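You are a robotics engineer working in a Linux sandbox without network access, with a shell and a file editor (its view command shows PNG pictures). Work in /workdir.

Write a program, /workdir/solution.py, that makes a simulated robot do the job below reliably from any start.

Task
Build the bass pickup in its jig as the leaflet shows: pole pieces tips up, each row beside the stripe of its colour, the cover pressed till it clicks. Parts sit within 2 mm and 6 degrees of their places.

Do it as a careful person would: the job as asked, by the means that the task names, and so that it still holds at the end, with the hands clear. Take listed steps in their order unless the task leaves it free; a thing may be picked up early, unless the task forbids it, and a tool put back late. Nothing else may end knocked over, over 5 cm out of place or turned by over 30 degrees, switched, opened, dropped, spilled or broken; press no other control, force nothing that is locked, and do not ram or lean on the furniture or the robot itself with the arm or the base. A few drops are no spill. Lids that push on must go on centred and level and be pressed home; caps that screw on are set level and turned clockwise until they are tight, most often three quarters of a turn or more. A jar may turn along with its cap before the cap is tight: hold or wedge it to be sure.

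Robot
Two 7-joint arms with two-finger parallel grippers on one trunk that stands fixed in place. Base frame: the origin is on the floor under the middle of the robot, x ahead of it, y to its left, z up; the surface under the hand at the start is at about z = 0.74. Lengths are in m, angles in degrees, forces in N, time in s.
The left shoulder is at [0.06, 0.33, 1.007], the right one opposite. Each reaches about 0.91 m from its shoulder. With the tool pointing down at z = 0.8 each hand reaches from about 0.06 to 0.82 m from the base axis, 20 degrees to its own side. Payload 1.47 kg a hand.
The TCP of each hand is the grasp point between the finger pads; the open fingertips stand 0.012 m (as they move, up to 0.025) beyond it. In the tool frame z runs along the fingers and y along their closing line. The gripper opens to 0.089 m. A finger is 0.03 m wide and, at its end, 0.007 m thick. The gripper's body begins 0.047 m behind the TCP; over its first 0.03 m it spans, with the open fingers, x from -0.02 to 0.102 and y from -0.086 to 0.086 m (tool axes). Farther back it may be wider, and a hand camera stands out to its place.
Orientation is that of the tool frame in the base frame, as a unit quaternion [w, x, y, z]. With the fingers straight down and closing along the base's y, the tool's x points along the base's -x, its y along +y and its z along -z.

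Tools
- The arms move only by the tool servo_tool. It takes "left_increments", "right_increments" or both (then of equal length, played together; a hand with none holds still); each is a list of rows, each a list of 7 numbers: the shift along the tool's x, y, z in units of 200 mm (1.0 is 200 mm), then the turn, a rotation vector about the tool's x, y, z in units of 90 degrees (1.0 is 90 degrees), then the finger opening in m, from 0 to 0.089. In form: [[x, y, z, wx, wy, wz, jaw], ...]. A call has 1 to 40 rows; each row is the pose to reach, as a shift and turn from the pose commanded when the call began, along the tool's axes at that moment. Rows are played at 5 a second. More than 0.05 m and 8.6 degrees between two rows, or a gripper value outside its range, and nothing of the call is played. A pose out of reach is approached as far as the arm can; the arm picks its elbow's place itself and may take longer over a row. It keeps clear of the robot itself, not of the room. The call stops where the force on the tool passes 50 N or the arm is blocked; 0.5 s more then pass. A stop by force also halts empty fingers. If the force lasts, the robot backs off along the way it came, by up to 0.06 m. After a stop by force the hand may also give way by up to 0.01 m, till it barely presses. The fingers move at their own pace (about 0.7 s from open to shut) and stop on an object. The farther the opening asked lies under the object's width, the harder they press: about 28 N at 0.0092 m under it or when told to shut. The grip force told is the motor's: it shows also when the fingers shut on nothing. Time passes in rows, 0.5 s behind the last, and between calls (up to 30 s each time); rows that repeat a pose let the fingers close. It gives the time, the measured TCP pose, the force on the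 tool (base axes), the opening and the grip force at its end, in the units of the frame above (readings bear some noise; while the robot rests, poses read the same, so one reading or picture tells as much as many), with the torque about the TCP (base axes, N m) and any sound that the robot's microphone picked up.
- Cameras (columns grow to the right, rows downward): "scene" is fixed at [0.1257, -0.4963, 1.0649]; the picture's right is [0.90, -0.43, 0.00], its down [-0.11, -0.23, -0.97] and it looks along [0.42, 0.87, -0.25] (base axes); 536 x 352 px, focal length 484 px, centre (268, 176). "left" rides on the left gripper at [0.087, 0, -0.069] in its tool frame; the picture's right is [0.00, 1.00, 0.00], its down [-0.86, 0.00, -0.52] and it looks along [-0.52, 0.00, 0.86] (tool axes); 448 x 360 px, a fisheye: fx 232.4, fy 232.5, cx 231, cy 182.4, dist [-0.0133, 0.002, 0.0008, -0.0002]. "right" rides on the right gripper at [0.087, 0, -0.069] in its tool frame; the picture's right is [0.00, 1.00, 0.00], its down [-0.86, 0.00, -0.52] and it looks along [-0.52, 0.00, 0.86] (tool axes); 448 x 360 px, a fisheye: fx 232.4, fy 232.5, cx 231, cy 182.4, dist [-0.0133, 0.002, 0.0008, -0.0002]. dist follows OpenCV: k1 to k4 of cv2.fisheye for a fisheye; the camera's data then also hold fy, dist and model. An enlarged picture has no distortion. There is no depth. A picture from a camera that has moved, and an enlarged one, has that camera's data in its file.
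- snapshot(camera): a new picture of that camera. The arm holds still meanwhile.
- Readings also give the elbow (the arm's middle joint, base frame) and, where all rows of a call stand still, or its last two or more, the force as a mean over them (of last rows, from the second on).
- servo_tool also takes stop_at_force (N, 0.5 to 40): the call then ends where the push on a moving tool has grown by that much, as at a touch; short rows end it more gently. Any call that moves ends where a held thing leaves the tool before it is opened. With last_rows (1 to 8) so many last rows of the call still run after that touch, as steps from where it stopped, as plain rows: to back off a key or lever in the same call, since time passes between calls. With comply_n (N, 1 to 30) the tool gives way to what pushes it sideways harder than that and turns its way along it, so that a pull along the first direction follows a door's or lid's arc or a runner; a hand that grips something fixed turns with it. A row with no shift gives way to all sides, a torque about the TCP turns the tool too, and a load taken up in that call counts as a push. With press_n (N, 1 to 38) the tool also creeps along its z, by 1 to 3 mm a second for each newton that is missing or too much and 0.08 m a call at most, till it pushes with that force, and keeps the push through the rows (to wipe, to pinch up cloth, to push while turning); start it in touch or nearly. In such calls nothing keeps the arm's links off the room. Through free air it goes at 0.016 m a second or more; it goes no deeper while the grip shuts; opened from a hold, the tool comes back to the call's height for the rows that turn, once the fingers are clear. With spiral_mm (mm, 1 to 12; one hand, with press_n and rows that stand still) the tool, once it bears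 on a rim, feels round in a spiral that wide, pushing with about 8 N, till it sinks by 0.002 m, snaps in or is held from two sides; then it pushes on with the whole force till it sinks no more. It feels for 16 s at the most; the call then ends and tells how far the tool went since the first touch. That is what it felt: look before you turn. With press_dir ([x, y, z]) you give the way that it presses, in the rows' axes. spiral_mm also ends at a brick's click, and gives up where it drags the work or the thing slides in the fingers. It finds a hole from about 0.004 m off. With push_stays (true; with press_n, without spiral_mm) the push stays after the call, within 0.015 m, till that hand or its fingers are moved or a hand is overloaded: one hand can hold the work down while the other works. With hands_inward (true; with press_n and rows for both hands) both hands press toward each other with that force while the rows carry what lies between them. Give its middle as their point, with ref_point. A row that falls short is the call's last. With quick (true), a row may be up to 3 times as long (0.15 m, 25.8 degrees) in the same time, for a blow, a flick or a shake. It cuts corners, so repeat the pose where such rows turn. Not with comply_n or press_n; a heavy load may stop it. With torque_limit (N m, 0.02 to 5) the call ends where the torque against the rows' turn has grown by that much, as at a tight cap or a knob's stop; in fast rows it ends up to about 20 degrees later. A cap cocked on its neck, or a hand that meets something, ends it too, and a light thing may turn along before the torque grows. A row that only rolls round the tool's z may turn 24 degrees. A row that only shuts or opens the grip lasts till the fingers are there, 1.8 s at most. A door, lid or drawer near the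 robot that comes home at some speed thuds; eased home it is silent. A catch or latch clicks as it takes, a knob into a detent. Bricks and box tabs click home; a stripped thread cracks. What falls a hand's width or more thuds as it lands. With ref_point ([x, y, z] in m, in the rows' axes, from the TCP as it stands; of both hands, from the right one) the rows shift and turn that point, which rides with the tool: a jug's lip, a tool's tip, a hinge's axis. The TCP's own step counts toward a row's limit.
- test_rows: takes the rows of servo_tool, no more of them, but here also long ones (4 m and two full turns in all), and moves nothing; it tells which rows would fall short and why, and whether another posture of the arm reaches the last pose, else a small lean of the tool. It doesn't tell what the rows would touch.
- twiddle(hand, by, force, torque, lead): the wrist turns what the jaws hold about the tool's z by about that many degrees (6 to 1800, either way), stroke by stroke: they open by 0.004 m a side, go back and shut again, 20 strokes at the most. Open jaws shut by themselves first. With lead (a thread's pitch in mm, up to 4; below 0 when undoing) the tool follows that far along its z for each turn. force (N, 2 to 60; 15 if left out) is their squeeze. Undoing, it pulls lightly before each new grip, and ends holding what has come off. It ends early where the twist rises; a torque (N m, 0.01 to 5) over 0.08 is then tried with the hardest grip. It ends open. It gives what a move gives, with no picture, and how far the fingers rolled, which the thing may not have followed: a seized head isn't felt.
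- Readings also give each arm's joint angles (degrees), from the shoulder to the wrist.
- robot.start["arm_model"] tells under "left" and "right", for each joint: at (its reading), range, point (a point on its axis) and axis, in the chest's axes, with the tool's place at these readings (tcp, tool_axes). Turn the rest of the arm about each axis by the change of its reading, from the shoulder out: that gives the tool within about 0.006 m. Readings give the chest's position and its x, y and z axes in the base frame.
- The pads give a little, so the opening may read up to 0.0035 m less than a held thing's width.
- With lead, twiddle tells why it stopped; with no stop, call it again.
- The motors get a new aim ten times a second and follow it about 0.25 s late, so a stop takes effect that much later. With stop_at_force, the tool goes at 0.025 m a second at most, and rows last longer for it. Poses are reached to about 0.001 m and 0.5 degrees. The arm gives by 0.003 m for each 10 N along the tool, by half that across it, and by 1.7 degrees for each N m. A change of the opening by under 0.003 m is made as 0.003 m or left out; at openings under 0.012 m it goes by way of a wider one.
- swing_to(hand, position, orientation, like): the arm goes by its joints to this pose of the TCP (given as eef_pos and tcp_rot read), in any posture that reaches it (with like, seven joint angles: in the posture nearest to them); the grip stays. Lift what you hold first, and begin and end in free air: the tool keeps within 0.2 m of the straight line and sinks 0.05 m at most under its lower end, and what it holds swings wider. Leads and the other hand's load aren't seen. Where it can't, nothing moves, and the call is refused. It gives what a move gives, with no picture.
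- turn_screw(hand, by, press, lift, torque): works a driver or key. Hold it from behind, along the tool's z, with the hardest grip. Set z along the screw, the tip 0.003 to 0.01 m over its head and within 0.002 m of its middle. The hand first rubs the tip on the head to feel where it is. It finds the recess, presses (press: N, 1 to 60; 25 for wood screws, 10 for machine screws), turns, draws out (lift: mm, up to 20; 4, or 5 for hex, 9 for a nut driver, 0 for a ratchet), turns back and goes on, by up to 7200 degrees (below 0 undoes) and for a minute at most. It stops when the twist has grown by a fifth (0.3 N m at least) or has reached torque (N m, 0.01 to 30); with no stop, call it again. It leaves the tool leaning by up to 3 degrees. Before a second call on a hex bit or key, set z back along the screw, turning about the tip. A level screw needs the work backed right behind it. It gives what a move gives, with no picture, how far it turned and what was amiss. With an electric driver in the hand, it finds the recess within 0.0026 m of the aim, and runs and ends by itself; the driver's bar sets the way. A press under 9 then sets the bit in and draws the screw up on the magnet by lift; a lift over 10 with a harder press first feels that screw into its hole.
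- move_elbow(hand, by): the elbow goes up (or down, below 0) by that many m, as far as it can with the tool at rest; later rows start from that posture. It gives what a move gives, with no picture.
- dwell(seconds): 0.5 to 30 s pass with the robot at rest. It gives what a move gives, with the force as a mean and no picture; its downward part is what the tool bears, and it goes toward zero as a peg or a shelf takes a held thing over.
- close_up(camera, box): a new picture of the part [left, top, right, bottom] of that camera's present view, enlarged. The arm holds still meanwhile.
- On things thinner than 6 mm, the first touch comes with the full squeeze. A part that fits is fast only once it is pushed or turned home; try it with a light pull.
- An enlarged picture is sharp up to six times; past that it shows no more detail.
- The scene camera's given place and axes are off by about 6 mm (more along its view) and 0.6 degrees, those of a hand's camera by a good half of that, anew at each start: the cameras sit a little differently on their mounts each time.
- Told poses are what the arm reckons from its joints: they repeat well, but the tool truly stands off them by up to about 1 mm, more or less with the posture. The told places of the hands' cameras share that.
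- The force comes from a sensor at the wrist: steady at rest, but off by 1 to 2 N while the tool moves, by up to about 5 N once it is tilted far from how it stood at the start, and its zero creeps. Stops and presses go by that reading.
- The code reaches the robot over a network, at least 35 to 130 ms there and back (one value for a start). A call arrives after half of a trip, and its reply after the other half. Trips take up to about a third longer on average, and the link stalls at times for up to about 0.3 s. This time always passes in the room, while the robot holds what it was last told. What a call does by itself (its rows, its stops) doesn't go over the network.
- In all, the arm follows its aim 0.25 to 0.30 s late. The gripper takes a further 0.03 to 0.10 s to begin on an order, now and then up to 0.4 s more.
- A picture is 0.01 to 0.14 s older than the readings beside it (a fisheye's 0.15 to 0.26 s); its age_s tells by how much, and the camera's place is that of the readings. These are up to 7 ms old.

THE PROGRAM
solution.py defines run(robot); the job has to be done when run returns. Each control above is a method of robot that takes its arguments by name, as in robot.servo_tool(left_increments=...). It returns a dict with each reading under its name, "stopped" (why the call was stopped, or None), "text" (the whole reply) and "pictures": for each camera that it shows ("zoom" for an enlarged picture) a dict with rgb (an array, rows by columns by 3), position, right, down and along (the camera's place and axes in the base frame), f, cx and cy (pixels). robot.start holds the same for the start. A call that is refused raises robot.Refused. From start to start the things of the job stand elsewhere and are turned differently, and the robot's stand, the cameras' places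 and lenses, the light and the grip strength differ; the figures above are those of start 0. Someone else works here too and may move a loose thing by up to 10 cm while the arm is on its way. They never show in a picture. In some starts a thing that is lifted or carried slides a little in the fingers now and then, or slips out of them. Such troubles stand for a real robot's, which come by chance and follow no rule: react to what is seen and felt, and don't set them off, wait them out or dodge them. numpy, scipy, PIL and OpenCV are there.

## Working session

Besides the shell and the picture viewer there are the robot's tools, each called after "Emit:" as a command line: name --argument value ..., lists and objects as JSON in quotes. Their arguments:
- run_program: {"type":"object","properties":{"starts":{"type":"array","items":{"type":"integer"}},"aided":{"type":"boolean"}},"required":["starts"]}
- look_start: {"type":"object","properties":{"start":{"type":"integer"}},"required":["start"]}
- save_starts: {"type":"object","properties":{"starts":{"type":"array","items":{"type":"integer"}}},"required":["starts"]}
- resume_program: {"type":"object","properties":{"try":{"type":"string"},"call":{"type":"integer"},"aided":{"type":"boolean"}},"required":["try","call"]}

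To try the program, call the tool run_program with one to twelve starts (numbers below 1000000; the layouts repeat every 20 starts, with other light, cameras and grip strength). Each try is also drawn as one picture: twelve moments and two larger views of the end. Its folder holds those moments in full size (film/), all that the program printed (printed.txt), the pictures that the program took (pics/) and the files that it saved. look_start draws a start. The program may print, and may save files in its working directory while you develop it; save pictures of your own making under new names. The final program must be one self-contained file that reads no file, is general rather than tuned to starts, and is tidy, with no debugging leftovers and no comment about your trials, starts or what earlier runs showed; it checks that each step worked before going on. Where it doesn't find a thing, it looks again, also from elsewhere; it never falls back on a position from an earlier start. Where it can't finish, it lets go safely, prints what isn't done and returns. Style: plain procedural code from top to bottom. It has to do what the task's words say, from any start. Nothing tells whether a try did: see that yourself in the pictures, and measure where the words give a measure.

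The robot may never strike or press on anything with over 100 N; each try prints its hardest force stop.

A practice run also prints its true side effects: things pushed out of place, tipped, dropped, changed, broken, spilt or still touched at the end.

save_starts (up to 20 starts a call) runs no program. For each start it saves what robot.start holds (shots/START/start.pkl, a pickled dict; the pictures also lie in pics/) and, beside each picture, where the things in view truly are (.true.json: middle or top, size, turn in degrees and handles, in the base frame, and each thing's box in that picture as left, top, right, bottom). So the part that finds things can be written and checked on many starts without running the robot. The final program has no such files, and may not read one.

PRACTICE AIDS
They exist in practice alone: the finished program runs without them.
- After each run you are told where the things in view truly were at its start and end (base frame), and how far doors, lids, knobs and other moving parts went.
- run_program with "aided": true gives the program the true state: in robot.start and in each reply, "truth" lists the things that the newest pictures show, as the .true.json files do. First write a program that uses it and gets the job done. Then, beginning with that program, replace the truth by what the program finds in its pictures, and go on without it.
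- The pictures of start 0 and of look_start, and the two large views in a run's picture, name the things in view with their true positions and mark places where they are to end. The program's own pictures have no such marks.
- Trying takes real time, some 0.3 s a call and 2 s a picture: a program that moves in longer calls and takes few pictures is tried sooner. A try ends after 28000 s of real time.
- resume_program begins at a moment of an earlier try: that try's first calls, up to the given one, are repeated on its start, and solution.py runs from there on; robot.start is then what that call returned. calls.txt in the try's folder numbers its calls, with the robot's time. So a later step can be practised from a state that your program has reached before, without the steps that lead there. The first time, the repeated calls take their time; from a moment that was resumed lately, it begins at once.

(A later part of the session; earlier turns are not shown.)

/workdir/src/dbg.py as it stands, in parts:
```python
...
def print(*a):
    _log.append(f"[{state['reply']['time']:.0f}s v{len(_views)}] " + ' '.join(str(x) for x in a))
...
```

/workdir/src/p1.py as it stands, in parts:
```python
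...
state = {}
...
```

```bash
cd /workdir && cat src/p1.py
```

```text
"""Build the bass pickup in its jig: base plate, two coils, red poles, blue poles, cover.

Lengths are in metres and angles in degrees. A stance of a hand is
(x, y, z, yaw, pitch); a frame is a 4 x 4 matrix; a part's frame lies in the
middle of its top face, with x along its length.
"""
import cv2
import numpy as np
from scipy.ndimage import gaussian_filter1d, map_coordinates
from scipy.optimize import least_squares
from scipy.spatial.transform import Rotation

# Sizes of the parts: length, width, height.
SIZE = {
    "plate": (0.094, 0.052, 0.003),
    "coil": (0.088, 0.0226, 0.014),
    "red": (0.0095, 0.0095, 0.0175),
    "blue": (0.0095, 0.0095, 0.0175),
    "cover": (0.093, 0.0515, 0.016),
}
POLES = ("red", "blue")
HOLES = (-0.0285, -0.0095, 0.0095, 0.0285)  # along a coil
ROW = {"red": -0.0118, "blue": 0.0118}  # across the jig
CAP = 0.005  # the coloured end of a pole
BOARD = 0.0112  # the jig's stripes above the table
BED = 0.0082  # the jig's bed above its stripes
CORK = 0.012  # the block under the base plate
SOCKET = 0.0055  # the floor of the magnet block's holes above the table

REACH = 0.705  # of an upright hand, level from the shoulder
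TABLE_BLUE = np.array([80.0, 96.0, 117.0])
TINT = {"red": np.array([1.0, -1.0, 0.0]), "blue": np.array([-0.5, -0.5, 1.0])}

state = {}


class Failed(Exception):
    """A step could not be done."""


# ---------------------------------------------------------------- geometry

def frame(position=(0, 0, 0), yaw=0.0, pitch=0.0):
    f = np.eye(4)
    f[:3, :3] = Rotation.from_euler("ZY", [yaw, pitch], degrees=True).as_matrix()
    f[:3, 3] = position
    return f


def nudge(step):
    """The frame of a shift (m) and a turn (rotation vector, rad)."""
    f = frame(step[:3])
    f[:3, :3] = Rotation.from_rotvec(step[3:6]).as_matrix()
    return f


def apply(f, points):
    return np.asarray(points) @ f[:3, :3].T + f[:3, 3]


def between(a, b):
    """Frame b as seen from frame a."""
    return np.linalg.inv(a) @ b


def heading(f):
    return float(np.degrees(np.arctan2(f[1, 0], f[0, 0])))


def wrap(angle, period=360.0):
    return (angle + period / 2) % period - period / 2


def tool_frame(stance):
    return frame(stance[:3], stance[3]) @ frame(pitch=180 + stance[4])


def fingertip(opening):
    """How far the fingertips stand beyond the TCP: the fingers swing on links."""
    return np.sqrt(0.055 ** 2 - (opening / 2 - 0.00895) ** 2) - 0.03


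def box_corners(low, high):
    return np.array([[x, y, z] for x in (low[0], high[0]) for y in (low[1], high[1])
                     for z in (low[2], high[2])])


# ------------------------------------------------------------------ motion

def reading(hand, name):
    return state["reply"][f"{hand}_{name}"]


def tool(hand):
    """The measured frame of a hand's TCP."""
    w, x, y, z = reading(hand, "tcp_rot")
    f = frame(reading(hand, "eef_pos"))
    f[:3, :3] = Rotation.from_quat([x, y, z, w]).as_matrix()
    return f


def stance_of(f, near_yaw):
    yaw = np.degrees(np.arctan2(-f[0, 1], f[1, 1]))
    pitch = np.degrees(np.arctan2(f[2, 0], -f[2, 2]))
    return np.array([*f[:3, 3], near_yaw + wrap(yaw - near_yaw), pitch])


def bearing(hand, point):
    d = np.asarray(point[:2]) - state[hand]["shoulder"][:2]
    return float(np.degrees(np.arctan2(d[1], d[0])))


def set_up(robot):
    state.clear()
    state.update(robot=robot, reply=robot.start, table=0.74, heard="")
    chest = frame(robot.start["chest position"])
    chest[:3, :3] = np.array(robot.start["chest axes"]).T
    for hand, sign in (("left", 1), ("right", -1)):
        picture = robot.start["pictures"][hand]
        state[hand] = arm = dict(
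            shoulder=apply(chest, robot.start["arm_model"][hand]["point"][0]),
            lens=picture, mount=between(tool(hand), told_camera(picture)), correction=np.eye(4),
            calibrated=False, command=tool(hand), samples=np.ones(3), jaw=0.089, held=None)
        wrist = 180 + sign * reading(hand, "joint angles")[6]
        arm["stance"] = stance_of(tool(hand), bearing(hand, tool(hand)[:3, 3]) + wrist)


def play(hand, stances, **options):
    """One servo call through the stances. Returns whether it was stopped.

    Each move settles a little off at random, so the commanded pose is tracked
    as a running mean instead of being read from the last reply.
    """
    arm = state[hand]
    start, goal = arm["command"], tool_frame(stances[-1])
    rows = []
    for stance in stances:
        step = between(start, tool_frame(stance))
        turn = Rotation.from_matrix(step[:3, :3]).as_rotvec(degrees=True)
        rows.append([float(v) for v in (*step[:3, 3] / 0.2, *turn / 90, arm["jaw"])])
    reply = state["reply"] = state["robot"].servo_tool(**{f"{hand}_increments": rows}, **options)
    state["heard"] = reply["text"]
    now, arm["stance"] = tool(hand), np.array(stances[-1], float)
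    if "stop_at_force" in options or "press_n" in options:
        if reply["stopped"] or "press_n" in options:
            goal[2, 3] = arm["stance"][2] = now[2, 3]
            arm["samples"][2] = 1
    miss = now[:3, 3] - goal[:3, 3]
    twist = Rotation.from_matrix(now[:3, :3] @ goal[:3, :3].T).as_rotvec()
    if np.linalg.norm(miss) > 0.003 or np.linalg.norm(twist) > 0.03:
        goal, arm["stance"], arm["samples"] = now, stance_of(now, stances[-1][3]), np.ones(3)
    elif not options and np.linalg.norm(goal[:3, 3] - start[:3, 3]) > 0.003:
        arm["samples"] = np.minimum(arm["samples"] + 1, 8)
        goal[:3, 3] += miss / arm["samples"]
        goal[:3, :3] = Rotation.from_rotvec(twist / arm["samples"][0]).as_matrix() @ goal[:3, :3]
    arm["command"] = goal
    return bool(reply["stopped"])


def move(hand, *stops, pace=0.035, settle=2, **options):
    """Go through the stops in straight lines. Returns whether the hand arrived."""
    stances, last = [], state[hand]["stance"]
    for stop in stops:
        d = np.asarray(stop, float) - last
        count = int(np.ceil(max(np.linalg.norm(d[:3]) / pace, np.hypot(d[3], d[4]) / 7.8, 1e-6)))
        stances += [last + d * k / count for k in range(1, count + 1)]
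        last = stances[-1]
    while stances:
        count = 1
        while count < min(len(stances), 36) and abs(stances[count][3] - stances[0][3]) < 150:
            count += 1
        batch, stances = stances[:count], stances[count:]
        if play(hand, batch + batch[-1:] * (0 if stances else settle), **options):
            return False
    return bool(np.linalg.norm(tool(hand)[:3, 3] - last[:3]) < 0.003)


def at_height(stance, z):
    return np.array([stance[0], stance[1], z, stance[3], stance[4]])


def set_jaw(hand, opening):
    state[hand]["jaw"] = float(np.clip(opening, 0, 0.089))
    play(hand, [state[hand]["stance"]] * 3)
    return reading(hand, "opening")


def feel_down(hand, z, force=4.0):
    """Sink to height z. Returns the height of a touch on the way, or None."""
    arrived = move(hand, at_height(state[hand]["stance"], z), pace=0.003, settle=1, stop_at_force=force)
    return None if arrived else float(tool(hand)[2, 3])


# ---------------------------------------------------------------- pictures

def told_camera(picture):
    f = frame(picture["position"])
    axes = np.stack([picture["right"], picture["down"], picture["along"]], axis=1)
    f[:3, :3] = Rotation.from_matrix(axes).as_matrix()
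    return f


def as_view(hand, picture):
    """A picture with its corrected camera frame and with the table's colour made standard."""
    rgb = picture["rgb"].astype(np.float32)
    r, g, b = rgb[::3, ::3].reshape(-1, 3).T
    bluish = (g > 1.06 * r) & (g < 1.45 * r) & (b > 1.05 * g) & (b < 1.4 * g) & (g > 25)
    if bluish.mean() > 0.1 or "gain" not in state[hand]:
        state[hand]["gain"] = TABLE_BLUE / np.median(np.stack([r, g, b], 1)[bluish], axis=0)
    told = told_camera(picture)
    return dict(picture, rgb=rgb * state[hand]["gain"].astype(np.float32), told=told,
                camera=told @ state[hand]["correction"], tool=tool(hand), opening=reading(hand, "opening"),
                held=state[hand]["held"])


def project(view, points):
    """Columns and rows of base-frame points; whole numbers are the pixels' middles."""
    x, y, z = ((points - view["camera"][:3, 3]) @ view["camera"][:3, :3]).T
    if view.get("model") == "fisheye":
        r = np.maximum(np.hypot(x, y), 1e-9)
        angle = np.arctan2(r, z)
        scale = angle * (1 + sum(k * angle ** (2 * i + 2) for i, k in enumerate(view["dist"]))) / r
    else:
        scale = 1 / np.maximum(z, 1e-3)
    return np.stack([view["cx"] + view["f"] * x * scale,
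                     view["cy"] + view.get("fy", view["f"]) * y * scale], axis=-1) - 0.5


def look(hand, points):
    """An enlarged picture of the hand's camera that takes in the points."""
    arm = state[hand]
    rows, columns = arm["lens"]["rgb"].shape[:2]
    pixels = project(dict(arm["lens"], camera=tool(hand) @ arm["mount"] @ arm["correction"]), points)
    low = np.clip(np.floor(pixels.min(0)), 0, [columns - 30, rows - 30])
    high = np.clip(np.ceil(pixels.max(0)) + 1, low + 30, [columns, rows])
    reply = state["robot"].close_up(camera=hand, box=[int(v) for v in (*low, *high)])
    return as_view(hand, reply["pictures"]["zoom"])


def look_around(hand, f, half_length, half_width):
    return look(hand, apply(f, box_corners((-half_length, -half_width, 0), (half_length, half_width, 0))))


def crosses(eye, points, low, high):
    """Which sight lines from the eye to the points pass through the box."""
    d = points - eye
    d = np.where(abs(d) < 1e-9, 1e-9, d)
    a, b = (np.array(low) - eye) / d, (np.array(high) - eye) / d
    enter, leave = np.minimum(a, b).max(-1), np.maximum(a, b).min(-1)
    return (enter < leave) & (enter < 1) & (leave > 0)


def in_sight(view, points, margin=0.002, behind_held=True):
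    """Which points are in the picture and hidden by neither the gripper nor what it holds."""
    pixels = project(view, points)
    seen = (pixels > 2).all(-1) & (pixels < np.array(view["rgb"].shape[1::-1]) - 3).all(-1)
    to_tool = np.linalg.inv(view["tool"])
    eye, local = apply(to_tool, view["camera"][:3, 3]), apply(to_tool, points)
    pad, tip = view["opening"] / 2, fingertip(view["opening"])
    boxes = [((-0.03, -0.052, -0.2), (0.03, 0.052, -0.045))]
    for side in (-1, 1):
        boxes += [((-0.016, side * pad, -0.03), (0.016, side * (pad + 0.0075), tip)),
                  ((-0.009, side * pad, -0.03), (0.009, side * (pad + 0.015), tip - 0.004)),
                  ((-0.015, side * pad, -0.08), (0.015, side * (pad + 0.024), tip - 0.036)),
                  ((-0.015, side * pad, -0.09), (0.015, side * 0.09, tip - 0.055))]
    for a, b in boxes:
        seen &= ~crosses(eye, local, np.minimum(a, b) - margin, np.maximum(a, b) + margin)
    if view["held"] and behind_held:
        kind, grip = view["held"]
        to_part = np.linalg.inv(grip)
        half = np.array(SIZE[kind]) * (0.5, 0.5, 1) + margin
        seen &= ~crosses(apply(to_part, eye), apply(to_part, local), -half, half * (1, 1, 0) + margin)
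    return seen


def plan_view(view, low, high, z, cell):
    """The picture laid out on the level z: points, colours and what is in sight; index [x, y]."""
    x, y = np.meshgrid(np.arange(low[0], high[0], cell), np.arange(low[1], high[1], cell), indexing="ij")
    points = np.stack([x, y, np.full_like(x, z)], axis=-1)
    pixels = project(view, points.reshape(-1, 3)).reshape(*x.shape, 2).astype(np.float32)
    rgb = cv2.remap(cv2.GaussianBlur(view["rgb"], (0, 0), 0.7), pixels[..., 0], pixels[..., 1], cv2.INTER_LINEAR)
    coarse = points[1::3, 1::3]
    seen = in_sight(view, coarse.reshape(-1, 3), 0.004).reshape(coarse.shape[:2]).astype(np.uint8)
    seen = cv2.erode(cv2.resize(seen, x.shape[::-1], interpolation=cv2.INTER_NEAREST), np.ones((3, 3)))
    return points, rgb, seen > 0


def colours(rgb):
    """Masks of the materials, by hue and lightness as against the table."""
    r, g, b = np.moveaxis(np.log((np.maximum(rgb, 0) + 4) / (TABLE_BLUE + 4)), -1, 0)
    warm, cool = r - g, b - g
    red = (warm > 0.75) & (cool > -0.42) & (r > 0.1)
    return {
        "table": (abs(warm) < 0.11) & (abs(cool) < 0.1) & (g > -0.8) & (g < 0.5),
        "red": red,
        "blue": (cool > 0.2) & (cool - warm > 0.38),
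        "plate": (cool + 0.66 + 0.8 * np.maximum(warm - 0.36, 0) < 0) & (warm > 0.2) & (g > -0.45),
        "cover": (g > 0.45) & (warm > 0.05) & (warm < 0.34) & (cool > -0.5) & (cool < -0.08),
        "coil": (g < 0.12) & (warm - cool > 0.17) & (r < 0.45) & ~red,
    }


def blobs(mask, points, cell):
    """The patches of a mask, each as its mask, middle, length, width and heading."""
    count, labels, stats, _ = cv2.connectedComponentsWithStats(mask.astype(np.uint8))
    for label in range(1, count):
        if stats[label, cv2.CC_STAT_AREA] * cell ** 2 < 2e-5:
            continue
        patch = labels == label
        middle, (length, width), angle = cv2.minAreaRect((points[patch][:, :2] * 1000).astype(np.float32))
        if length < width:
            length, width, angle = width, length, angle + 90
        yield patch, np.array(middle) / 1000, length / 1000 + cell, width / 1000 + cell, angle


# ------------------------------------------------------------ edge fitting

def ring(half_length, half_width, radius, spacing, middle=(0, 0), top=0.0, skirt=0.0, inward=False):
    """Rows of point, normal and skirt along a rounded rectangle.

    Where the side faces the camera, the edge that shows lies lower by the skirt.
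    """
    a, b, rows = half_length - radius, half_width - radius, []
    for quarter, (sx, sy) in enumerate(((1, 1), (-1, 1), (-1, -1), (1, -1))):
        count = int(np.ceil(radius * np.pi / 2 / spacing))
        for angle in (quarter + (np.arange(count) + 0.5) / max(count, 1)) * np.pi / 2:
            c, s = np.cos(angle), np.sin(angle)
            rows.append((sx * a + radius * c, sy * b + radius * s, c, s))
    for side in (-1, 1):
        rows += [(u, side * half_width, 0, side) for u in np.linspace(-a, a, int(2 * a / spacing) + 2)[1:-1]]
        rows += [(side * half_length, v, side, 0) for v in np.linspace(-b, b, int(2 * b / spacing) + 2)[1:-1]]
    sign = -1 if inward else 1
    return np.array([(u + middle[0], v + middle[1], top, sign * c, sign * s, 0, skirt) for u, v, c, s in rows])


def hole(u, v, radius):
    return ring(radius, radius, radius, 0.0014, (u, v), inward=True)


def outlines(kind):
    """The edges of a part in its frame, with the tint (if any) that marks their inner side."""
    if kind == "jig":
        return [(ring(0.055, 0.005, 0, 0.002, (0, side * 0.042)), TINT[colour])
                for colour, side in (("red", -1), ("blue", 1))]
    a, b, height = SIZE[kind][0] / 2, SIZE[kind][1] / 2, SIZE[kind][2]
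    if kind in POLES:
        return [(ring(a, a, a, 0.0005, top=-0.0007, skirt=CAP - 0.0007), TINT[kind])]
    if kind == "plate":
        return [(ring(a, b, 0.0045, 0.0015, top=-0.0003, skirt=height - 0.0006), np.array([0.0, 1.0, -1.0]))]
    if kind == "coil":
        rings = [ring(a, b, b, 0.002)] + [hole(u, 0, 0.0052) for u in HOLES]
        return [(np.vstack(rings + [hole(u, 0, 0.0024) for u in (-0.019, 0.019)]), None)]
    rings = [ring(a, b, 0.0045, 0.003, top=-0.0003, skirt=height - 0.0003)]
    return [(np.vstack(rings + [hole(u, v, 0.0054) for u in HOLES for v in ROW.values()]), None)]


def edge_points(view, rows, f, is_held):
    """The visible ones of the edge rows: part-frame points, pixels, pixel normals, pixels a metre."""
    local, normals = rows[:, :3].copy(), rows[:, 3:6] @ f[:3, :3].T
    facing = ((view["camera"][:3, 3] - apply(f, local)) * normals).sum(1) > 0
    local[:, 2] -= rows[:, 6] * facing
    points = apply(f, local)
    pixels = project(view, points)
    tangent = project(view, points + 1e-4 * np.cross(normals, f[:3, 2])) - pixels
    across = tangent[:, ::-1] * (1, -1) / np.linalg.norm(tangent, axis=1, keepdims=True)
    scale = ((project(view, points + 1e-4 * normals) - pixels) * across).sum(1) / 1e-4
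    across *= np.sign(scale)[:, None]
    seen = in_sight(view, points, 0.0003 if is_held else 0.002, not is_held)
    return local[seen], pixels[seen], across[seen], abs(scale[seen])


def find_edges(view, kind, f, span, is_held=False):
    """Look up to span to both sides of each model edge for the edge in the picture."""
    found, sought = [], 0
    for rows, tint in outlines(kind):
        local, pixels, across, scale = edge_points(view, rows, f, is_held)
        if len(local) == 0:
            continue
        sought += len(local)
        half = max(span * np.median(scale), 1.5)
        steps = np.arange(-half - 3, half + 3, 0.33)
        along = across[:, ::-1] * (1, -1)
        profile = 0
        for shift in (-1.5, 0, 1.5):
            at = pixels[:, None] + steps[None, :, None] * across[:, None] + shift * along[:, None]
            profile += np.stack([map_coordinates(view["rgb"][..., k], [at[..., 1], at[..., 0]], order=1,
                                                 mode="nearest") for k in range(3)], axis=-1) / 3
        slope = gaussian_filter1d(profile, 3, axis=1, order=1, mode="nearest") / 0.33
        strength = np.linalg.norm(slope, axis=-1) if tint is None else -slope @ tint
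        peak = (strength[:, 1:-1] >= strength[:, :-2]) & (strength[:, 1:-1] > strength[:, 2:])
        merit = strength[:, 1:-1] * peak * (abs(steps[1:-1]) <= half) * (1 - 0.5 * (steps[1:-1] / half) ** 2)
        best, index = merit.argmax(1) + 1, np.arange(len(local))
        before, at_peak, after = (strength[index, best + k] for k in (-1, 0, 1))
        offset = steps[best] + 0.165 * (before - after) / np.minimum(before - 2 * at_peak + after, -1e-6)
        good = merit.max(1) > 1.5
        found.append(np.hstack([local, pixels + offset[:, None] * across, across, scale[:, None]])[good])
    return (np.vstack(found) if found else np.zeros((0, 8))), sought


def misfit(view, edges, f):
    """How far the model's edges lie outside those found, in metres."""
    return ((project(view, apply(f, edges[:, :3])) - edges[:, 3:5]) * edges[:, 5:7]).sum(1) / edges[:, 7]


def coarse_fit(view, kind, f, shift, turn, is_held=False):
    """Try shifts and turns of the part in its plane and keep the one with the strongest edges."""
    grid = [np.linspace(-shift, shift, 17)] * 2 + [np.radians(np.linspace(-turn, turn, 9 if turn else 1))]
    grid = np.stack(np.meshgrid(*grid, indexing="ij"), axis=-1).reshape(-1, 3)
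    score = np.zeros(len(grid))
    for rows, tint in outlines(kind):
        local, pixels, across, scale = edge_points(view, rows, f, is_held)
        if len(local) == 0:
            continue
        image = cv2.GaussianBlur(view["rgb"], (0, 0), max(0.8, np.median(scale) * shift / 12))
        slope_y, slope_x = np.gradient(image, axis=(0, 1))
        rates = np.stack([project(view, apply(f @ nudge(1e-4 * np.eye(6)[k]), local)) - pixels
                          for k in (0, 1, 5)]) / 1e-4
        at = np.rint(pixels + np.tensordot(grid, rates, 1)).astype(int)
        u, v = at[..., 0].clip(0, image.shape[1] - 1), at[..., 1].clip(0, image.shape[0] - 1)
        slope = slope_x[v, u] * across[:, :1] + slope_y[v, u] * across[:, 1:]
        strength = np.linalg.norm(slope, axis=-1) if tint is None else np.maximum(-slope @ tint, 0)
        score += np.sqrt(strength).sum(1)
    u, v, angle = grid[score.argmax()]
    return f @ nudge([u, v, 0, 0, 0, angle])


def fit(views, kind, f, rise=1e-5, lean=0.01, is_held=False, spans=(0.0012, 0.0006, 0.0004)):
    """Fit a part's frame to its edges; rise and lean tell how unsure its height and level are.

    Returns the frame and the share of the visible edges that were found in place.
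    """
    doubt = np.array([0.005, 0.005, rise, *np.radians([lean, lean, 0.01 if kind in POLES else 5]), 0.00015])
    step, share = np.zeros(7), 0.0
    for span in spans:
        found = [find_edges(view, kind, f @ nudge(step), span, is_held) for view in views]
        if sum(len(edges) for edges, _ in found) < 15:
            return f, 0.0

        def misfits(s):
            return np.concatenate([misfit(view, edges, f @ nudge(s)) + s[6] for view, (edges, _) in zip(views, found)])

        for _ in range(5):
            errors = misfits(step)
            rates = np.stack([misfits(step + 1e-5 * unit) - errors for unit in np.eye(7)], axis=1) / 1e-5
            weights = 1 / (1 + (errors / (span / 3)) ** 2) ** 2 / 0.0003 ** 2
            step -= np.linalg.solve(rates.T @ (rates * weights[:, None]) + np.diag(doubt ** -2),
                                    rates.T @ (errors * weights) + step / doubt ** 2)
        share = (abs(misfits(step)) < 0.0003).sum() / sum(sought for _, sought in found)
    return f @ nudge(step), float(share)


# ------------------------------------------------------ the jig and the cameras

def spot_jig(view):
    """A red and a blue stripe side by side: the jig's frame has the blue one at +y."""
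    z, cell = state["table"] + BOARD, 0.0015
    points, rgb, seen = plan_view(view, (0.1, -0.5), (0.95, 0.8), z, cell)
    masks = colours(rgb)
    stripes = {colour: [blob[1:] for blob in blobs(masks[colour] & seen, points, cell)
                        if 0.095 < blob[2] < 0.125 and blob[3] < 0.02] for colour in POLES}
    for red, _, _, red_angle in stripes["red"]:
        for blue, _, _, blue_angle in stripes["blue"]:
            across = np.degrees(np.arctan2(*(blue - red)[::-1]))
            if abs(np.linalg.norm(blue - red) - 0.084) < 0.007 and abs(wrap(red_angle - blue_angle, 180)) < 6 \
                    and abs(wrap(across - 90 - red_angle, 180)) < 10:
                return frame([*(red + blue) / 2, z], across - 90 + wrap(red_angle - across + 90, 180))
    return None


def wrist_yaw(hand, point, yaw):
    """That winding of a yaw which lies in the wrist's range at the point."""
    middle = bearing(hand, point) + 180
    return middle + wrap(yaw - middle)


def stance_facing(hand, point, yaw, height, back, pitch=0.0):
    """A stance with the TCP that high over the point and that far from it, away from the camera."""
    position = np.asarray(point) + apply(frame(yaw=yaw), [back, 0, height])
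    return np.array([*position, wrist_yaw(hand, position, yaw), pitch])


def swing_over(hand, place):
    """Take a hand to a place high over the table, turning it as little as the wrist allows."""
    stance = state[hand]["stance"]
    roll = np.clip(stance[3] - bearing(hand, stance), 25, 335)
    move(hand, at_height(stance, max(stance[2], place[2] - 0.1)), [*place, bearing(hand, place) + roll, 0])


def park(hand):
    swing_over(hand, (0.36, -0.36 if hand == "right" else 0.3, state["table"] + 0.32))


def find_jig():
    for x, y in ((0.52, 0.22), (0.62, 0.12), (0.42, 0.12), (0.62, 0.34), (0.42, 0.34), (0.52, -0.05)):
        swing_over("left", (x - 0.07, min(y, 0.3), state["table"] + 0.3))
        jig = spot_jig(look_around("left", frame([x, y, state["table"]]), 0.19, 0.17))
        if jig is not None:
            return jig
    raise Failed("the jig was not found")


def calibrate(hand, jig, sights):
    """Find how the hand's camera sits on its mount, and the jig's frame, from views of the stripes."""
    views = []
    for yaw, height, back, pitch in sights:
        move(hand, stance_facing(hand, jig[:3, 3], yaw, height, back, pitch), settle=3)
        views.append(look_around(hand, jig, 0.068, 0.06))
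    guesses = []
    for view in views:
        guess = coarse_fit(view, "jig", coarse_fit(view, "jig", jig, 0.014, 4), 0.003, 1)
        guess, share = fit([view], "jig", guess, rise=0.005, lean=1, spans=(0.002, 0.001, 0.0005))
        if share > 0.6:
            guesses.append((view, find_edges(view, "jig", guess, 0.0006)[0]))
    if len(guesses) < len(views) - 1:
        raise Failed("the jig's stripes could not be measured")

    def misfits(s):
        f = jig @ nudge([*s[6:9], 0, 0, s[9]])
        errors = [misfit(dict(view, camera=view["told"] @ nudge(s)), edges, f) + s[10] for view, edges in guesses]
        return np.concatenate(errors + [s[:3] * 0.15, s[3:6] * 0.06]) * 1000

    s = least_squares(misfits, np.zeros(11), x_scale=0.001).x
    s = least_squares(misfits, s, x_scale=0.001, loss="soft_l1", f_scale=0.2).x
    if np.median(abs(misfits(s))) > 0.4:
        raise Failed("the views of the jig do not agree")
    state[hand].update(correction=nudge(s), calibrated=True)
    return jig @ nudge([*s[6:9], 0, 0, s[9]])
```

```bash
cd /workdir && cat src/t1.py src/dbg.py mont.py && ls runs && for s in 0 1 4 5 7 9 13 14 16 17; do echo "== $s"; cat runs/008_start$s/log.txt; done
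```

```text
def run(robot):
    set_up(robot)
    park('right')
    jig = find_jig()
    arm = state['left']
    roll = arm['stance'][3] - bearing('left', arm['stance'])
    sights = [(270, 0.10, 0.04, 0), (180, 0.13, 0.05, 0), (10, 0.10, 0.04, 0), (90, 0.10, 0.02, 20), (90, 0.11, 0.03, -15), (90, 0.07, 0.02, 0)]
    if roll < 180: sights = [sights[2], sights[1], sights[0]] + sights[3:]
    jig = state['jig'] = calibrate('left', jig, sights)
    state['table'] = jig[2, 3] - BOARD
    c = arm['correction']
    print('jig', jig[:3, 3] * 1000, heading(jig), 'corr', c[:3, 3] * 1000, Rotation.from_matrix(c[:3, :3]).as_rotvec(degrees=True))
    for dy in (0.27, 0.02, -0.23):
        P = np.array([jig[0, 3], jig[1, 3] + dy, state['table']])
        print(move('left', stance_facing('left', P - (0.04, 0, 0), 90, 0.24, -0.11 if dy > 0.1 else -0.03, 0 if dy > 0.1 else 10)), tool('left')[:3, 3] - arm['stance'][:3])
        for dx in (-0.13, 0.13):
            look_around('left', frame(P + (dx, 0, 0)), 0.15, 0.15)


# ======== development hooks
import pickle, time, sys
_views = []
_log = []
def print(*a):
    _log.append(f"[{state['reply']['time']:.0f}s v{len(_views)}] " + ' '.join(str(x) for x in a))
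_as_view = as_view
def as_view(hand, picture):
    v = _as_view(hand, picture)
    f = sys._getframe(1); names = []
    while f and len(names) < 6:
        names.append(f.f_code.co_name); f = f.f_back
    _views.append(dict({k: x for k, x in v.items() if k != 'rgb'}, png=cv2.imencode('.png', picture['rgb'])[1] if 'model' in picture else None,
                       gain=state[hand]['gain'], hand=hand, caller=names, table=state['table'], jig=state.get('jig'), time=state['reply']['time']))
    v['n'] = len(_views) - 1
    return v
_run = run
def run(robot):
    t0 = time.time()
    np.set_printoptions(precision=4, suppress=True, linewidth=200)
    try:
        _run(robot)
    finally:
        pickle.dump(_views, open('views.pkl', 'wb'))
        print('real', round(time.time() - t0), 'views', len(_views))
        open('log.txt', 'w').write('\n'.join(_log) + '\n')
import cv2,numpy as np,sys
def mont(files,cols,out,scale=1.0,labels=None):
    ims=[cv2.imread(f) if isinstance(f,str) else f for f in files]
    ims=[cv2.resize(i,None,fx=scale,fy=scale,interpolation=cv2.INTER_CUBIC if scale>1 else cv2.INTER_AREA) for i in ims]
    h=max(i.shape[0] for i in ims);w=max(i.shape[1] for i in ims)
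    rows=(len(ims)+cols-1)//cols
    M=np.zeros((rows*h,cols*w,3),np.uint8)
    for k,i in enumerate(ims):
        r,c=divmod(k,cols); M[r*h:r*h+i.shape[0],c*w:c*w+i.shape[1]]=i
        cv2.putText(M,str(labels[k]) if labels else str(k),(c*w+4,r*h+16),0,0.5,(0,255,255),1)
    cv2.imwrite(out,M)
if __name__=='__main__':
    mont(sys.argv[4:],int(sys.argv[2]),sys.argv[1],float(sys.argv[3]),[f.split('/')[-1] for f in sys.argv[4:]])
002_start1
003_start3
004_start3
005_start3
006_start3
007_start3
008_start0
008_start1
008_start13
008_start14
008_start16
008_start17
008_start4
008_start5
008_start7
008_start9
== 0
[23s v8] jig [578.5336 268.9373 752.6505] -90.19487106394429 corr [ 1.242  -1.2427  0.7989] [-0.0267 -0.1517  0.1014]
[25s v8] False [0. 0. 0.]
[26s v10] False [0. 0. 0.]
[27s v12] False [0. 0. 0.]
[27s v14] real 43 views 14
== 1
[15s v7] real 26 views 7
== 4
[26s v7] real 33 views 7
== 5
[31s v8] jig [628.3833 169.952  751.8103] -90.6813119951476 corr [ 1.9086 -0.9813 -4.4347] [0.8988 0.0761 0.9952]
[35s v8] True [-0.0001 -0.0003  0.0002]
[37s v10] True [-0.0003 -0.0003 -0.    ]
[40s v12] True [-0.0006 -0.0006 -0.0004]
[40s v14] real 63 views 14
== 7
[28s v7] jig [527.7441 169.3275 752.2437] -89.95884772440803 corr [1.7936 0.202  2.2656] [-0.0873 -0.2969 -0.1267]
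[31s v7] True [-0.0002  0.0002  0.0004]
[33s v9] True [ 0.0004  0.0001 -0.0003]
[36s v11] True [ 0.0003 -0.0002 -0.    ]
[36s v13] real 48 views 13
== 9
[27s v7] jig [527.841  170.6545 752.1328] -90.0463799496166 corr [1.7485 0.0917 3.2403] [0.1232 0.0406 0.1991]
[30s v7] False [0. 0. 0.]
[33s v9] True [ 0.0001 -0.0008 -0.0007]
[36s v11] True [-0.0005 -0.0008 -0.0006]
[36s v13] real 47 views 13
== 13
[20s v8] jig [528.8358 171.2244 765.4602] -92.56826767776559 corr [  0.9345   5.2417 -13.7014] [-0.2034 -1.202   2.2615]
[22s v8] False [0. 0. 0.]
[23s v10] False [0. 0. 0.]
[25s v12] False [0. 0. 0.]
[25s v14] real 39 views 14
== 14
[28s v8] jig [576.3785 271.5772 755.1748] -90.27350334215767 corr [-0.0745  1.1131 -5.4491] [ 0.8052 -0.022   0.3635]
[31s v8] True [-0.0006 -0.0001 -0.0001]
[33s v10] True [ 0.     -0.0001  0.    ]
[36s v12] True [ 0.0013  0.     -0.0002]
[36s v14] real 50 views 14
== 16
[26s v7] jig [428.3751 169.7038 752.7298] -89.86903556466507 corr [-3.032  -1.5191 -3.715 ] [0.004  0.2388 0.0036]
[30s v7] True [-0.0003 -0.0004 -0.    ]
[32s v9] True [-0.0005 -0.0005 -0.0002]
[35s v11] True [ 0.0003 -0.0004  0.0001]
[35s v13] real 48 views 13
== 17
[26s v7] jig [478.0298 269.979  751.343 ] -89.75907892838273 corr [ 0.6081 -4.4008  0.9201] [ 0.0878  0.0912 -0.1241]
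[29s v7] True [ 0.0001 -0.0001 -0.0001]
[31s v9] True [-0.0009  0.     -0.0001]
[34s v11] True [-0.0004 -0.0004  0.0005]
[34s v13] real 49 views 13
```

```bash
cd /workdir && ls runs/008_start0 runs/008_start0/pics && cat runs/008_start0/calls.txt | cut -c1-260 && echo && cat runs/008_start13/calls.txt | cut -c1-260; cat runs/008_start0/printed.txt | head -30
```

```text
runs/008_start0:
calls.txt
film
film.png
log.txt
pics
printed.txt
solution.py
views.pkl

runs/008_start0/pics:
000_left.json
000_left.png
000_right.json
000_right.png
000_scene.json
000_scene.png
004_zoom.json
004_zoom.png
006_zoom.json
006_zoom.png
009_zoom.json
009_zoom.png
011_zoom.json
011_zoom.png
013_zoom.json
013_zoom.png
016_zoom.json
016_zoom.png
018_zoom.json
018_zoom.png
020_zoom.json
020_zoom.png
023_zoom.json
023_zoom.png
024_zoom.json
024_zoom.png
026_zoom.json
026_zoom.png
027_zoom.json
027_zoom.png
029_zoom.json
029_zoom.png
030_zoom.json
030_zoom.png
1 3.6 s servo_tool
2 6.4 s servo_tool
3 6.5 s close_up
4 8.8 s servo_tool
5 8.9 s close_up
6 11.6 s servo_tool
7 11.7 s close_up
8 14.2 s servo_tool
9 14.3 s close_up
10 16.1 s servo_tool
11 16.2 s close_up
12 18.3 s servo_tool
13 18.4 s close_up
14 20.6 s servo_tool
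15 20.7 s close_up
16 22.8 s servo_tool
17 22.8 s close_up
18 24.6 s servo_tool
19 24.6 s close_up
20 24.7 s close_up
21 25.7 s servo_tool
22 25.8 s close_up
23 25.8 s close_up
24 26.8 s servo_tool
25 26.9 s close_up
26 27.0 s close_up

1 3.0 s servo_tool
2 5.3 s servo_tool
3 5.4 s close_up
4 7.7 s servo_tool
5 7.7 s close_up
6 10.1 s servo_tool
7 10.2 s close_up
8 13.0 s servo_tool
9 13.0 s close_up
10 15.3 s servo_tool
11 15.3 s close_up
12 17.6 s servo_tool
13 17.6 s close_up
14 18.8 s servo_tool
15 18.8 s close_up
16 20.5 s servo_tool
17 20.5 s close_up
18 22.4 s servo_tool
19 22.4 s close_up
20 22.5 s close_up
21 23.4 s servo_tool
22 23.4 s close_up
23 23.5 s close_up
24 25.2 s servo_tool
25 25.2 s close_up
26 25.3 s close_up
```

```bash
cd /workdir && python mont.py tmp/m.png 7 0.5 runs/008_start1/pics/*zoom.png runs/008_start4/pics/*zoom.png $(ls runs/008_start13/pics/*zoom.png | head -14)
```

```text
(no output)
```

View /workdir/tmp/m.png

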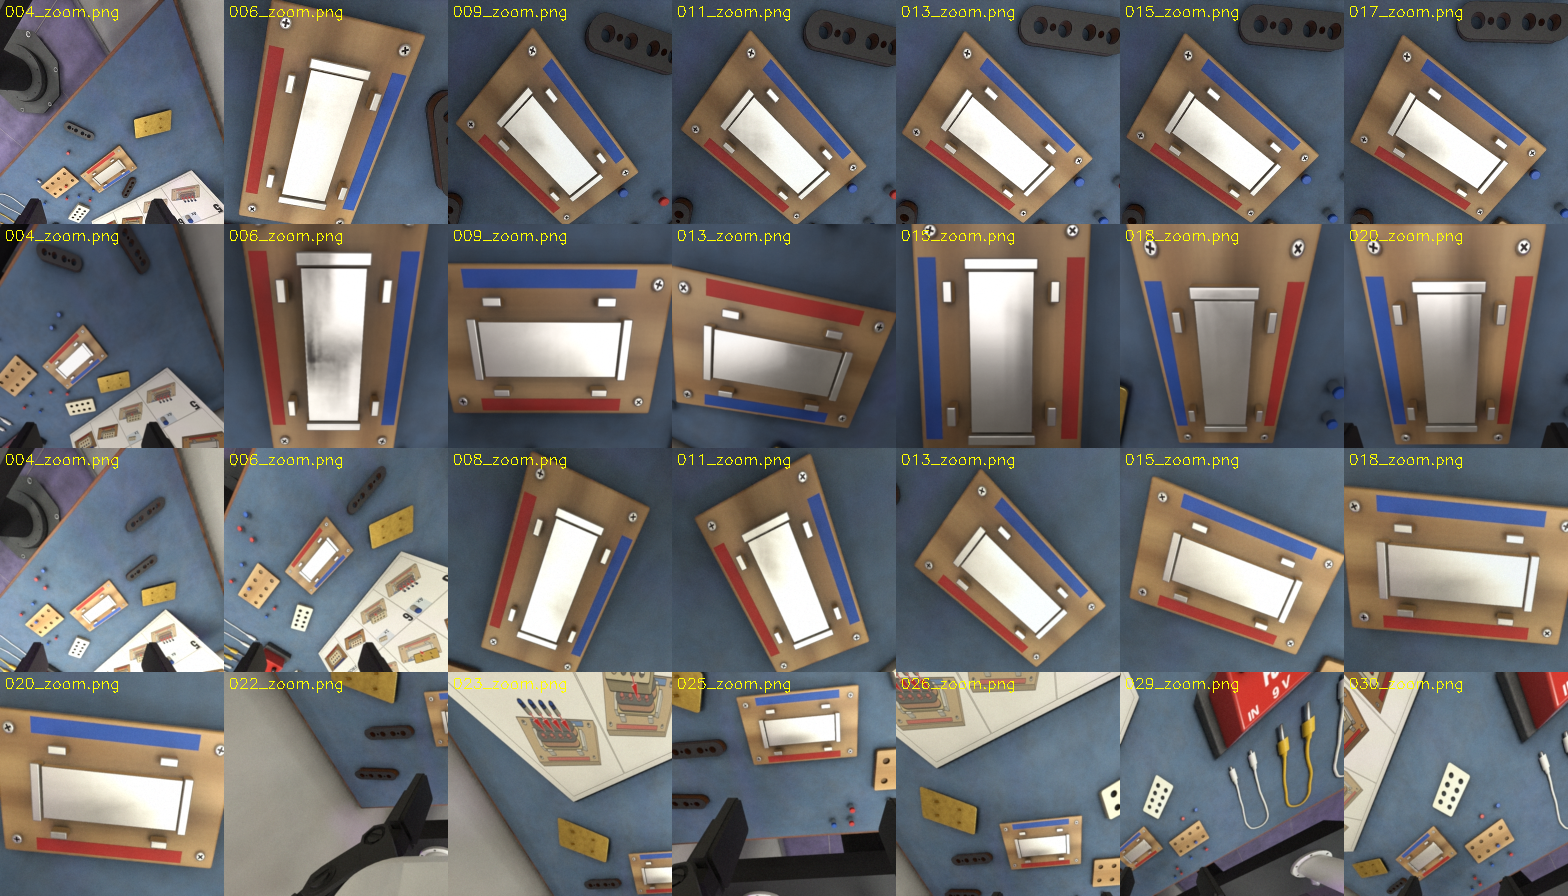

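```bash
cd /workdir && cat >> src/dbg.py <<'EOF'
_play = play
def play(hand, stances, **options):
    r = _play(hand, stances, **options)
    rep = state['reply']
    if rep['stopped'] and 'stop_at_force' not in options or VERBOSE:
        print('   play', hand, len(stances), np.round(stances[-1], 4), '->', np.round(state[hand]['stance'], 4), 'stopped:', rep['stopped'], 'J', rep[hand + '_joint angles'], 'F', rep[hand + '_wrist_force'])
    return r
VERBOSE = globals().get('VERBOSE', False)
EOF
(cat src/p1.py src/t1.py; echo "VERBOSE=True"; cat src/dbg.py) > solution.py
```

```text
(no output)
```

Emit:
run_program --starts '[1,13]'

```text
start 1: the program crashed; ended at 16 s after 15 calls; force stops 0; side effects: none; picture: runs/009_start1/film.png
truly, at the start (base frame, m): brass base plate middle [0.538, 0.349, 0.757], turned -117.0 degrees; pickup coil middle [0.682, 0.183, 0.747], turned -57.0 degrees; pickup coil middle [0.423, 0.189, 0.747], turned -155.0 degrees; red-tipped pole piece middle [0.446, 0.121, 0.749], turned 42.0 degrees; blue-tipped pole piece middle [0.59, 0.024, 0.749], turned 47.0 degrees; blue-tipped pole piece middle [0.452, -0.036, 0.745], turned -92.0 degrees; red-tipped pole piece middle [0.567, -0.016, 0.749], turned 21.0 degrees; blue-tipped pole piece middle [0.603, 0.084, 0.749], turned -84.0 degrees; red-tipped pole piece middle [0.525, 0.028, 0.754], turned -90.0 degrees; red-tipped pole piece middle [0.63, 0.044, 0.749], turned 103.0 degrees; blue-tipped pole piece middle [0.529, -0.099, 0.749], turned 168.0 degrees; eight-hole pickup cover middle [0.656, -0.041, 0.748], turned -72.0 degrees; magnet block middle [0.507, 0.012, 0.745], turned -90.0 degrees; white power lead middle [0.466, -0.21, 0.742]; white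 power plug middle [0.577, -0.186, 0.745], turned 90.0 degrees; white power plug middle [0.577, -0.234, 0.745], turned 90.0 degrees
truly, at the end (base frame, m): brass base plate middle [0.538, 0.349, 0.757], turned -117.0 degrees; pickup coil middle [0.682, 0.183, 0.747], turned -57.0 degrees; pickup coil middle [0.423, 0.189, 0.747], turned -155.0 degrees; red-tipped pole piece middle [0.446, 0.121, 0.749], turned 42.0 degrees; blue-tipped pole piece middle [0.59, 0.024, 0.749], turned 47.0 degrees; blue-tipped pole piece middle [0.452, -0.036, 0.745], turned -92.0 degrees; red-tipped pole piece middle [0.567, -0.016, 0.749], turned 21.0 degrees; blue-tipped pole piece middle [0.603, 0.084, 0.749], turned -84.0 degrees; red-tipped pole piece middle [0.525, 0.028, 0.754], turned -90.0 degrees; red-tipped pole piece middle [0.63, 0.044, 0.749], turned 103.0 degrees; blue-tipped pole piece middle [0.529, -0.099, 0.749], turned 168.0 degrees; eight-hole pickup cover middle [0.656, -0.041, 0.748], turned -72.0 degrees; magnet block middle [0.507, 0.012, 0.745], turned -90.0 degrees; pickup leaflet middle [0.84, 0.164, 0.873], turned -93.0 degrees; yellow patch lead middle [0.457, -0.32, 0.743]; white power lead middle [0.466, -0.21, 0.742]
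Traceback (most recent call last):
  File "solution.py", line 570, in run
    _run(robot)
    ~~~~^^^^^^^
  File "solution.py", line 537, in run
    jig = state['jig'] = calibrate('left', jig, sights)
                         ~~~~~~~~~^^^^^^^^^^^^^^^^^^^^^
  File "solution.py", line 515, in calibrate
    raise Failed("the jig's stripes could not be measured")
<run_path>.Failed: the jig's stripes could not be measured

start 13: the program ran to its end; ended at 21 s after 26 calls; force stops 0; side effects: none; picture: runs/009_start13/film.png
truly, at the start (base frame, m): brass base plate middle [0.606, 0.335, 0.757], turned -116.0 degrees; pickup coil middle [0.417, 0.395, 0.747], turned 84.0 degrees; pickup coil middle [0.511, 0.332, 0.747], turned -91.0 degrees; red-tipped pole piece middle [0.345, 0.098, 0.749], turned -102.0 degrees; blue-tipped pole piece middle [0.384, 0.029, 0.749], turned 100.0 degrees; blue-tipped pole piece middle [0.43, -0.015, 0.754], turned -90.0 degrees; red-tipped pole piece middle [0.52, -0.022, 0.749], turned -173.0 degrees; blue-tipped pole piece middle [0.344, 0.13, 0.749], turned -4.0 degrees; red-tipped pole piece middle [0.377, 0.097, 0.749], turned 37.0 degrees; red-tipped pole piece middle [0.382, -0.032, 0.749], turned 69.0 degrees; blue-tipped pole piece middle [0.517, -0.065, 0.749], turned 25.0 degrees; eight-hole pickup cover middle [0.608, 0.007, 0.748], turned -66.0 degrees; magnet block middle [0.448, 0.0, 0.745], turned -90.0 degrees; white power lead middle [0.416, -0.21, 0.742]; white power plug middle [0.527, -0.186, 0.745], turned 90.0 degrees; white power plug middle [0.527, -0.234, 0.745], turned 90.0 degrees
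truly, at the end (base frame, m): brass base plate middle [0.606, 0.335, 0.757], turned -116.0 degrees; pickup coil middle [0.417, 0.395, 0.747], turned 84.0 degrees; pickup coil middle [0.511, 0.332, 0.747], turned -91.0 degrees; red-tipped pole piece middle [0.345, 0.098, 0.749], turned -102.0 degrees; blue-tipped pole piece middle [0.384, 0.029, 0.749], turned 100.0 degrees; blue-tipped pole piece middle [0.43, -0.015, 0.754], turned -90.0 degrees; red-tipped pole piece middle [0.52, -0.022, 0.749], turned -173.0 degrees; blue-tipped pole piece middle [0.344, 0.13, 0.749], turned -4.0 degrees; red-tipped pole piece middle [0.377, 0.097, 0.749], turned 37.0 degrees; red-tipped pole piece middle [0.382, -0.032, 0.749], turned 69.0 degrees; blue-tipped pole piece middle [0.517, -0.065, 0.749], turned 25.0 degrees; eight-hole pickup cover middle [0.608, 0.007, 0.748], turned -66.0 degrees; magnet block middle [0.448, 0.0, 0.745], turned -90.0 degrees; pickup leaflet middle [0.815, 0.149, 0.873], turned -77.0 degrees; yellow patch lead middle [0.406, -0.32, 0.743]; yellow patch plug middle [0.517, -0.344, 0.747], turned 90.0 degrees
```

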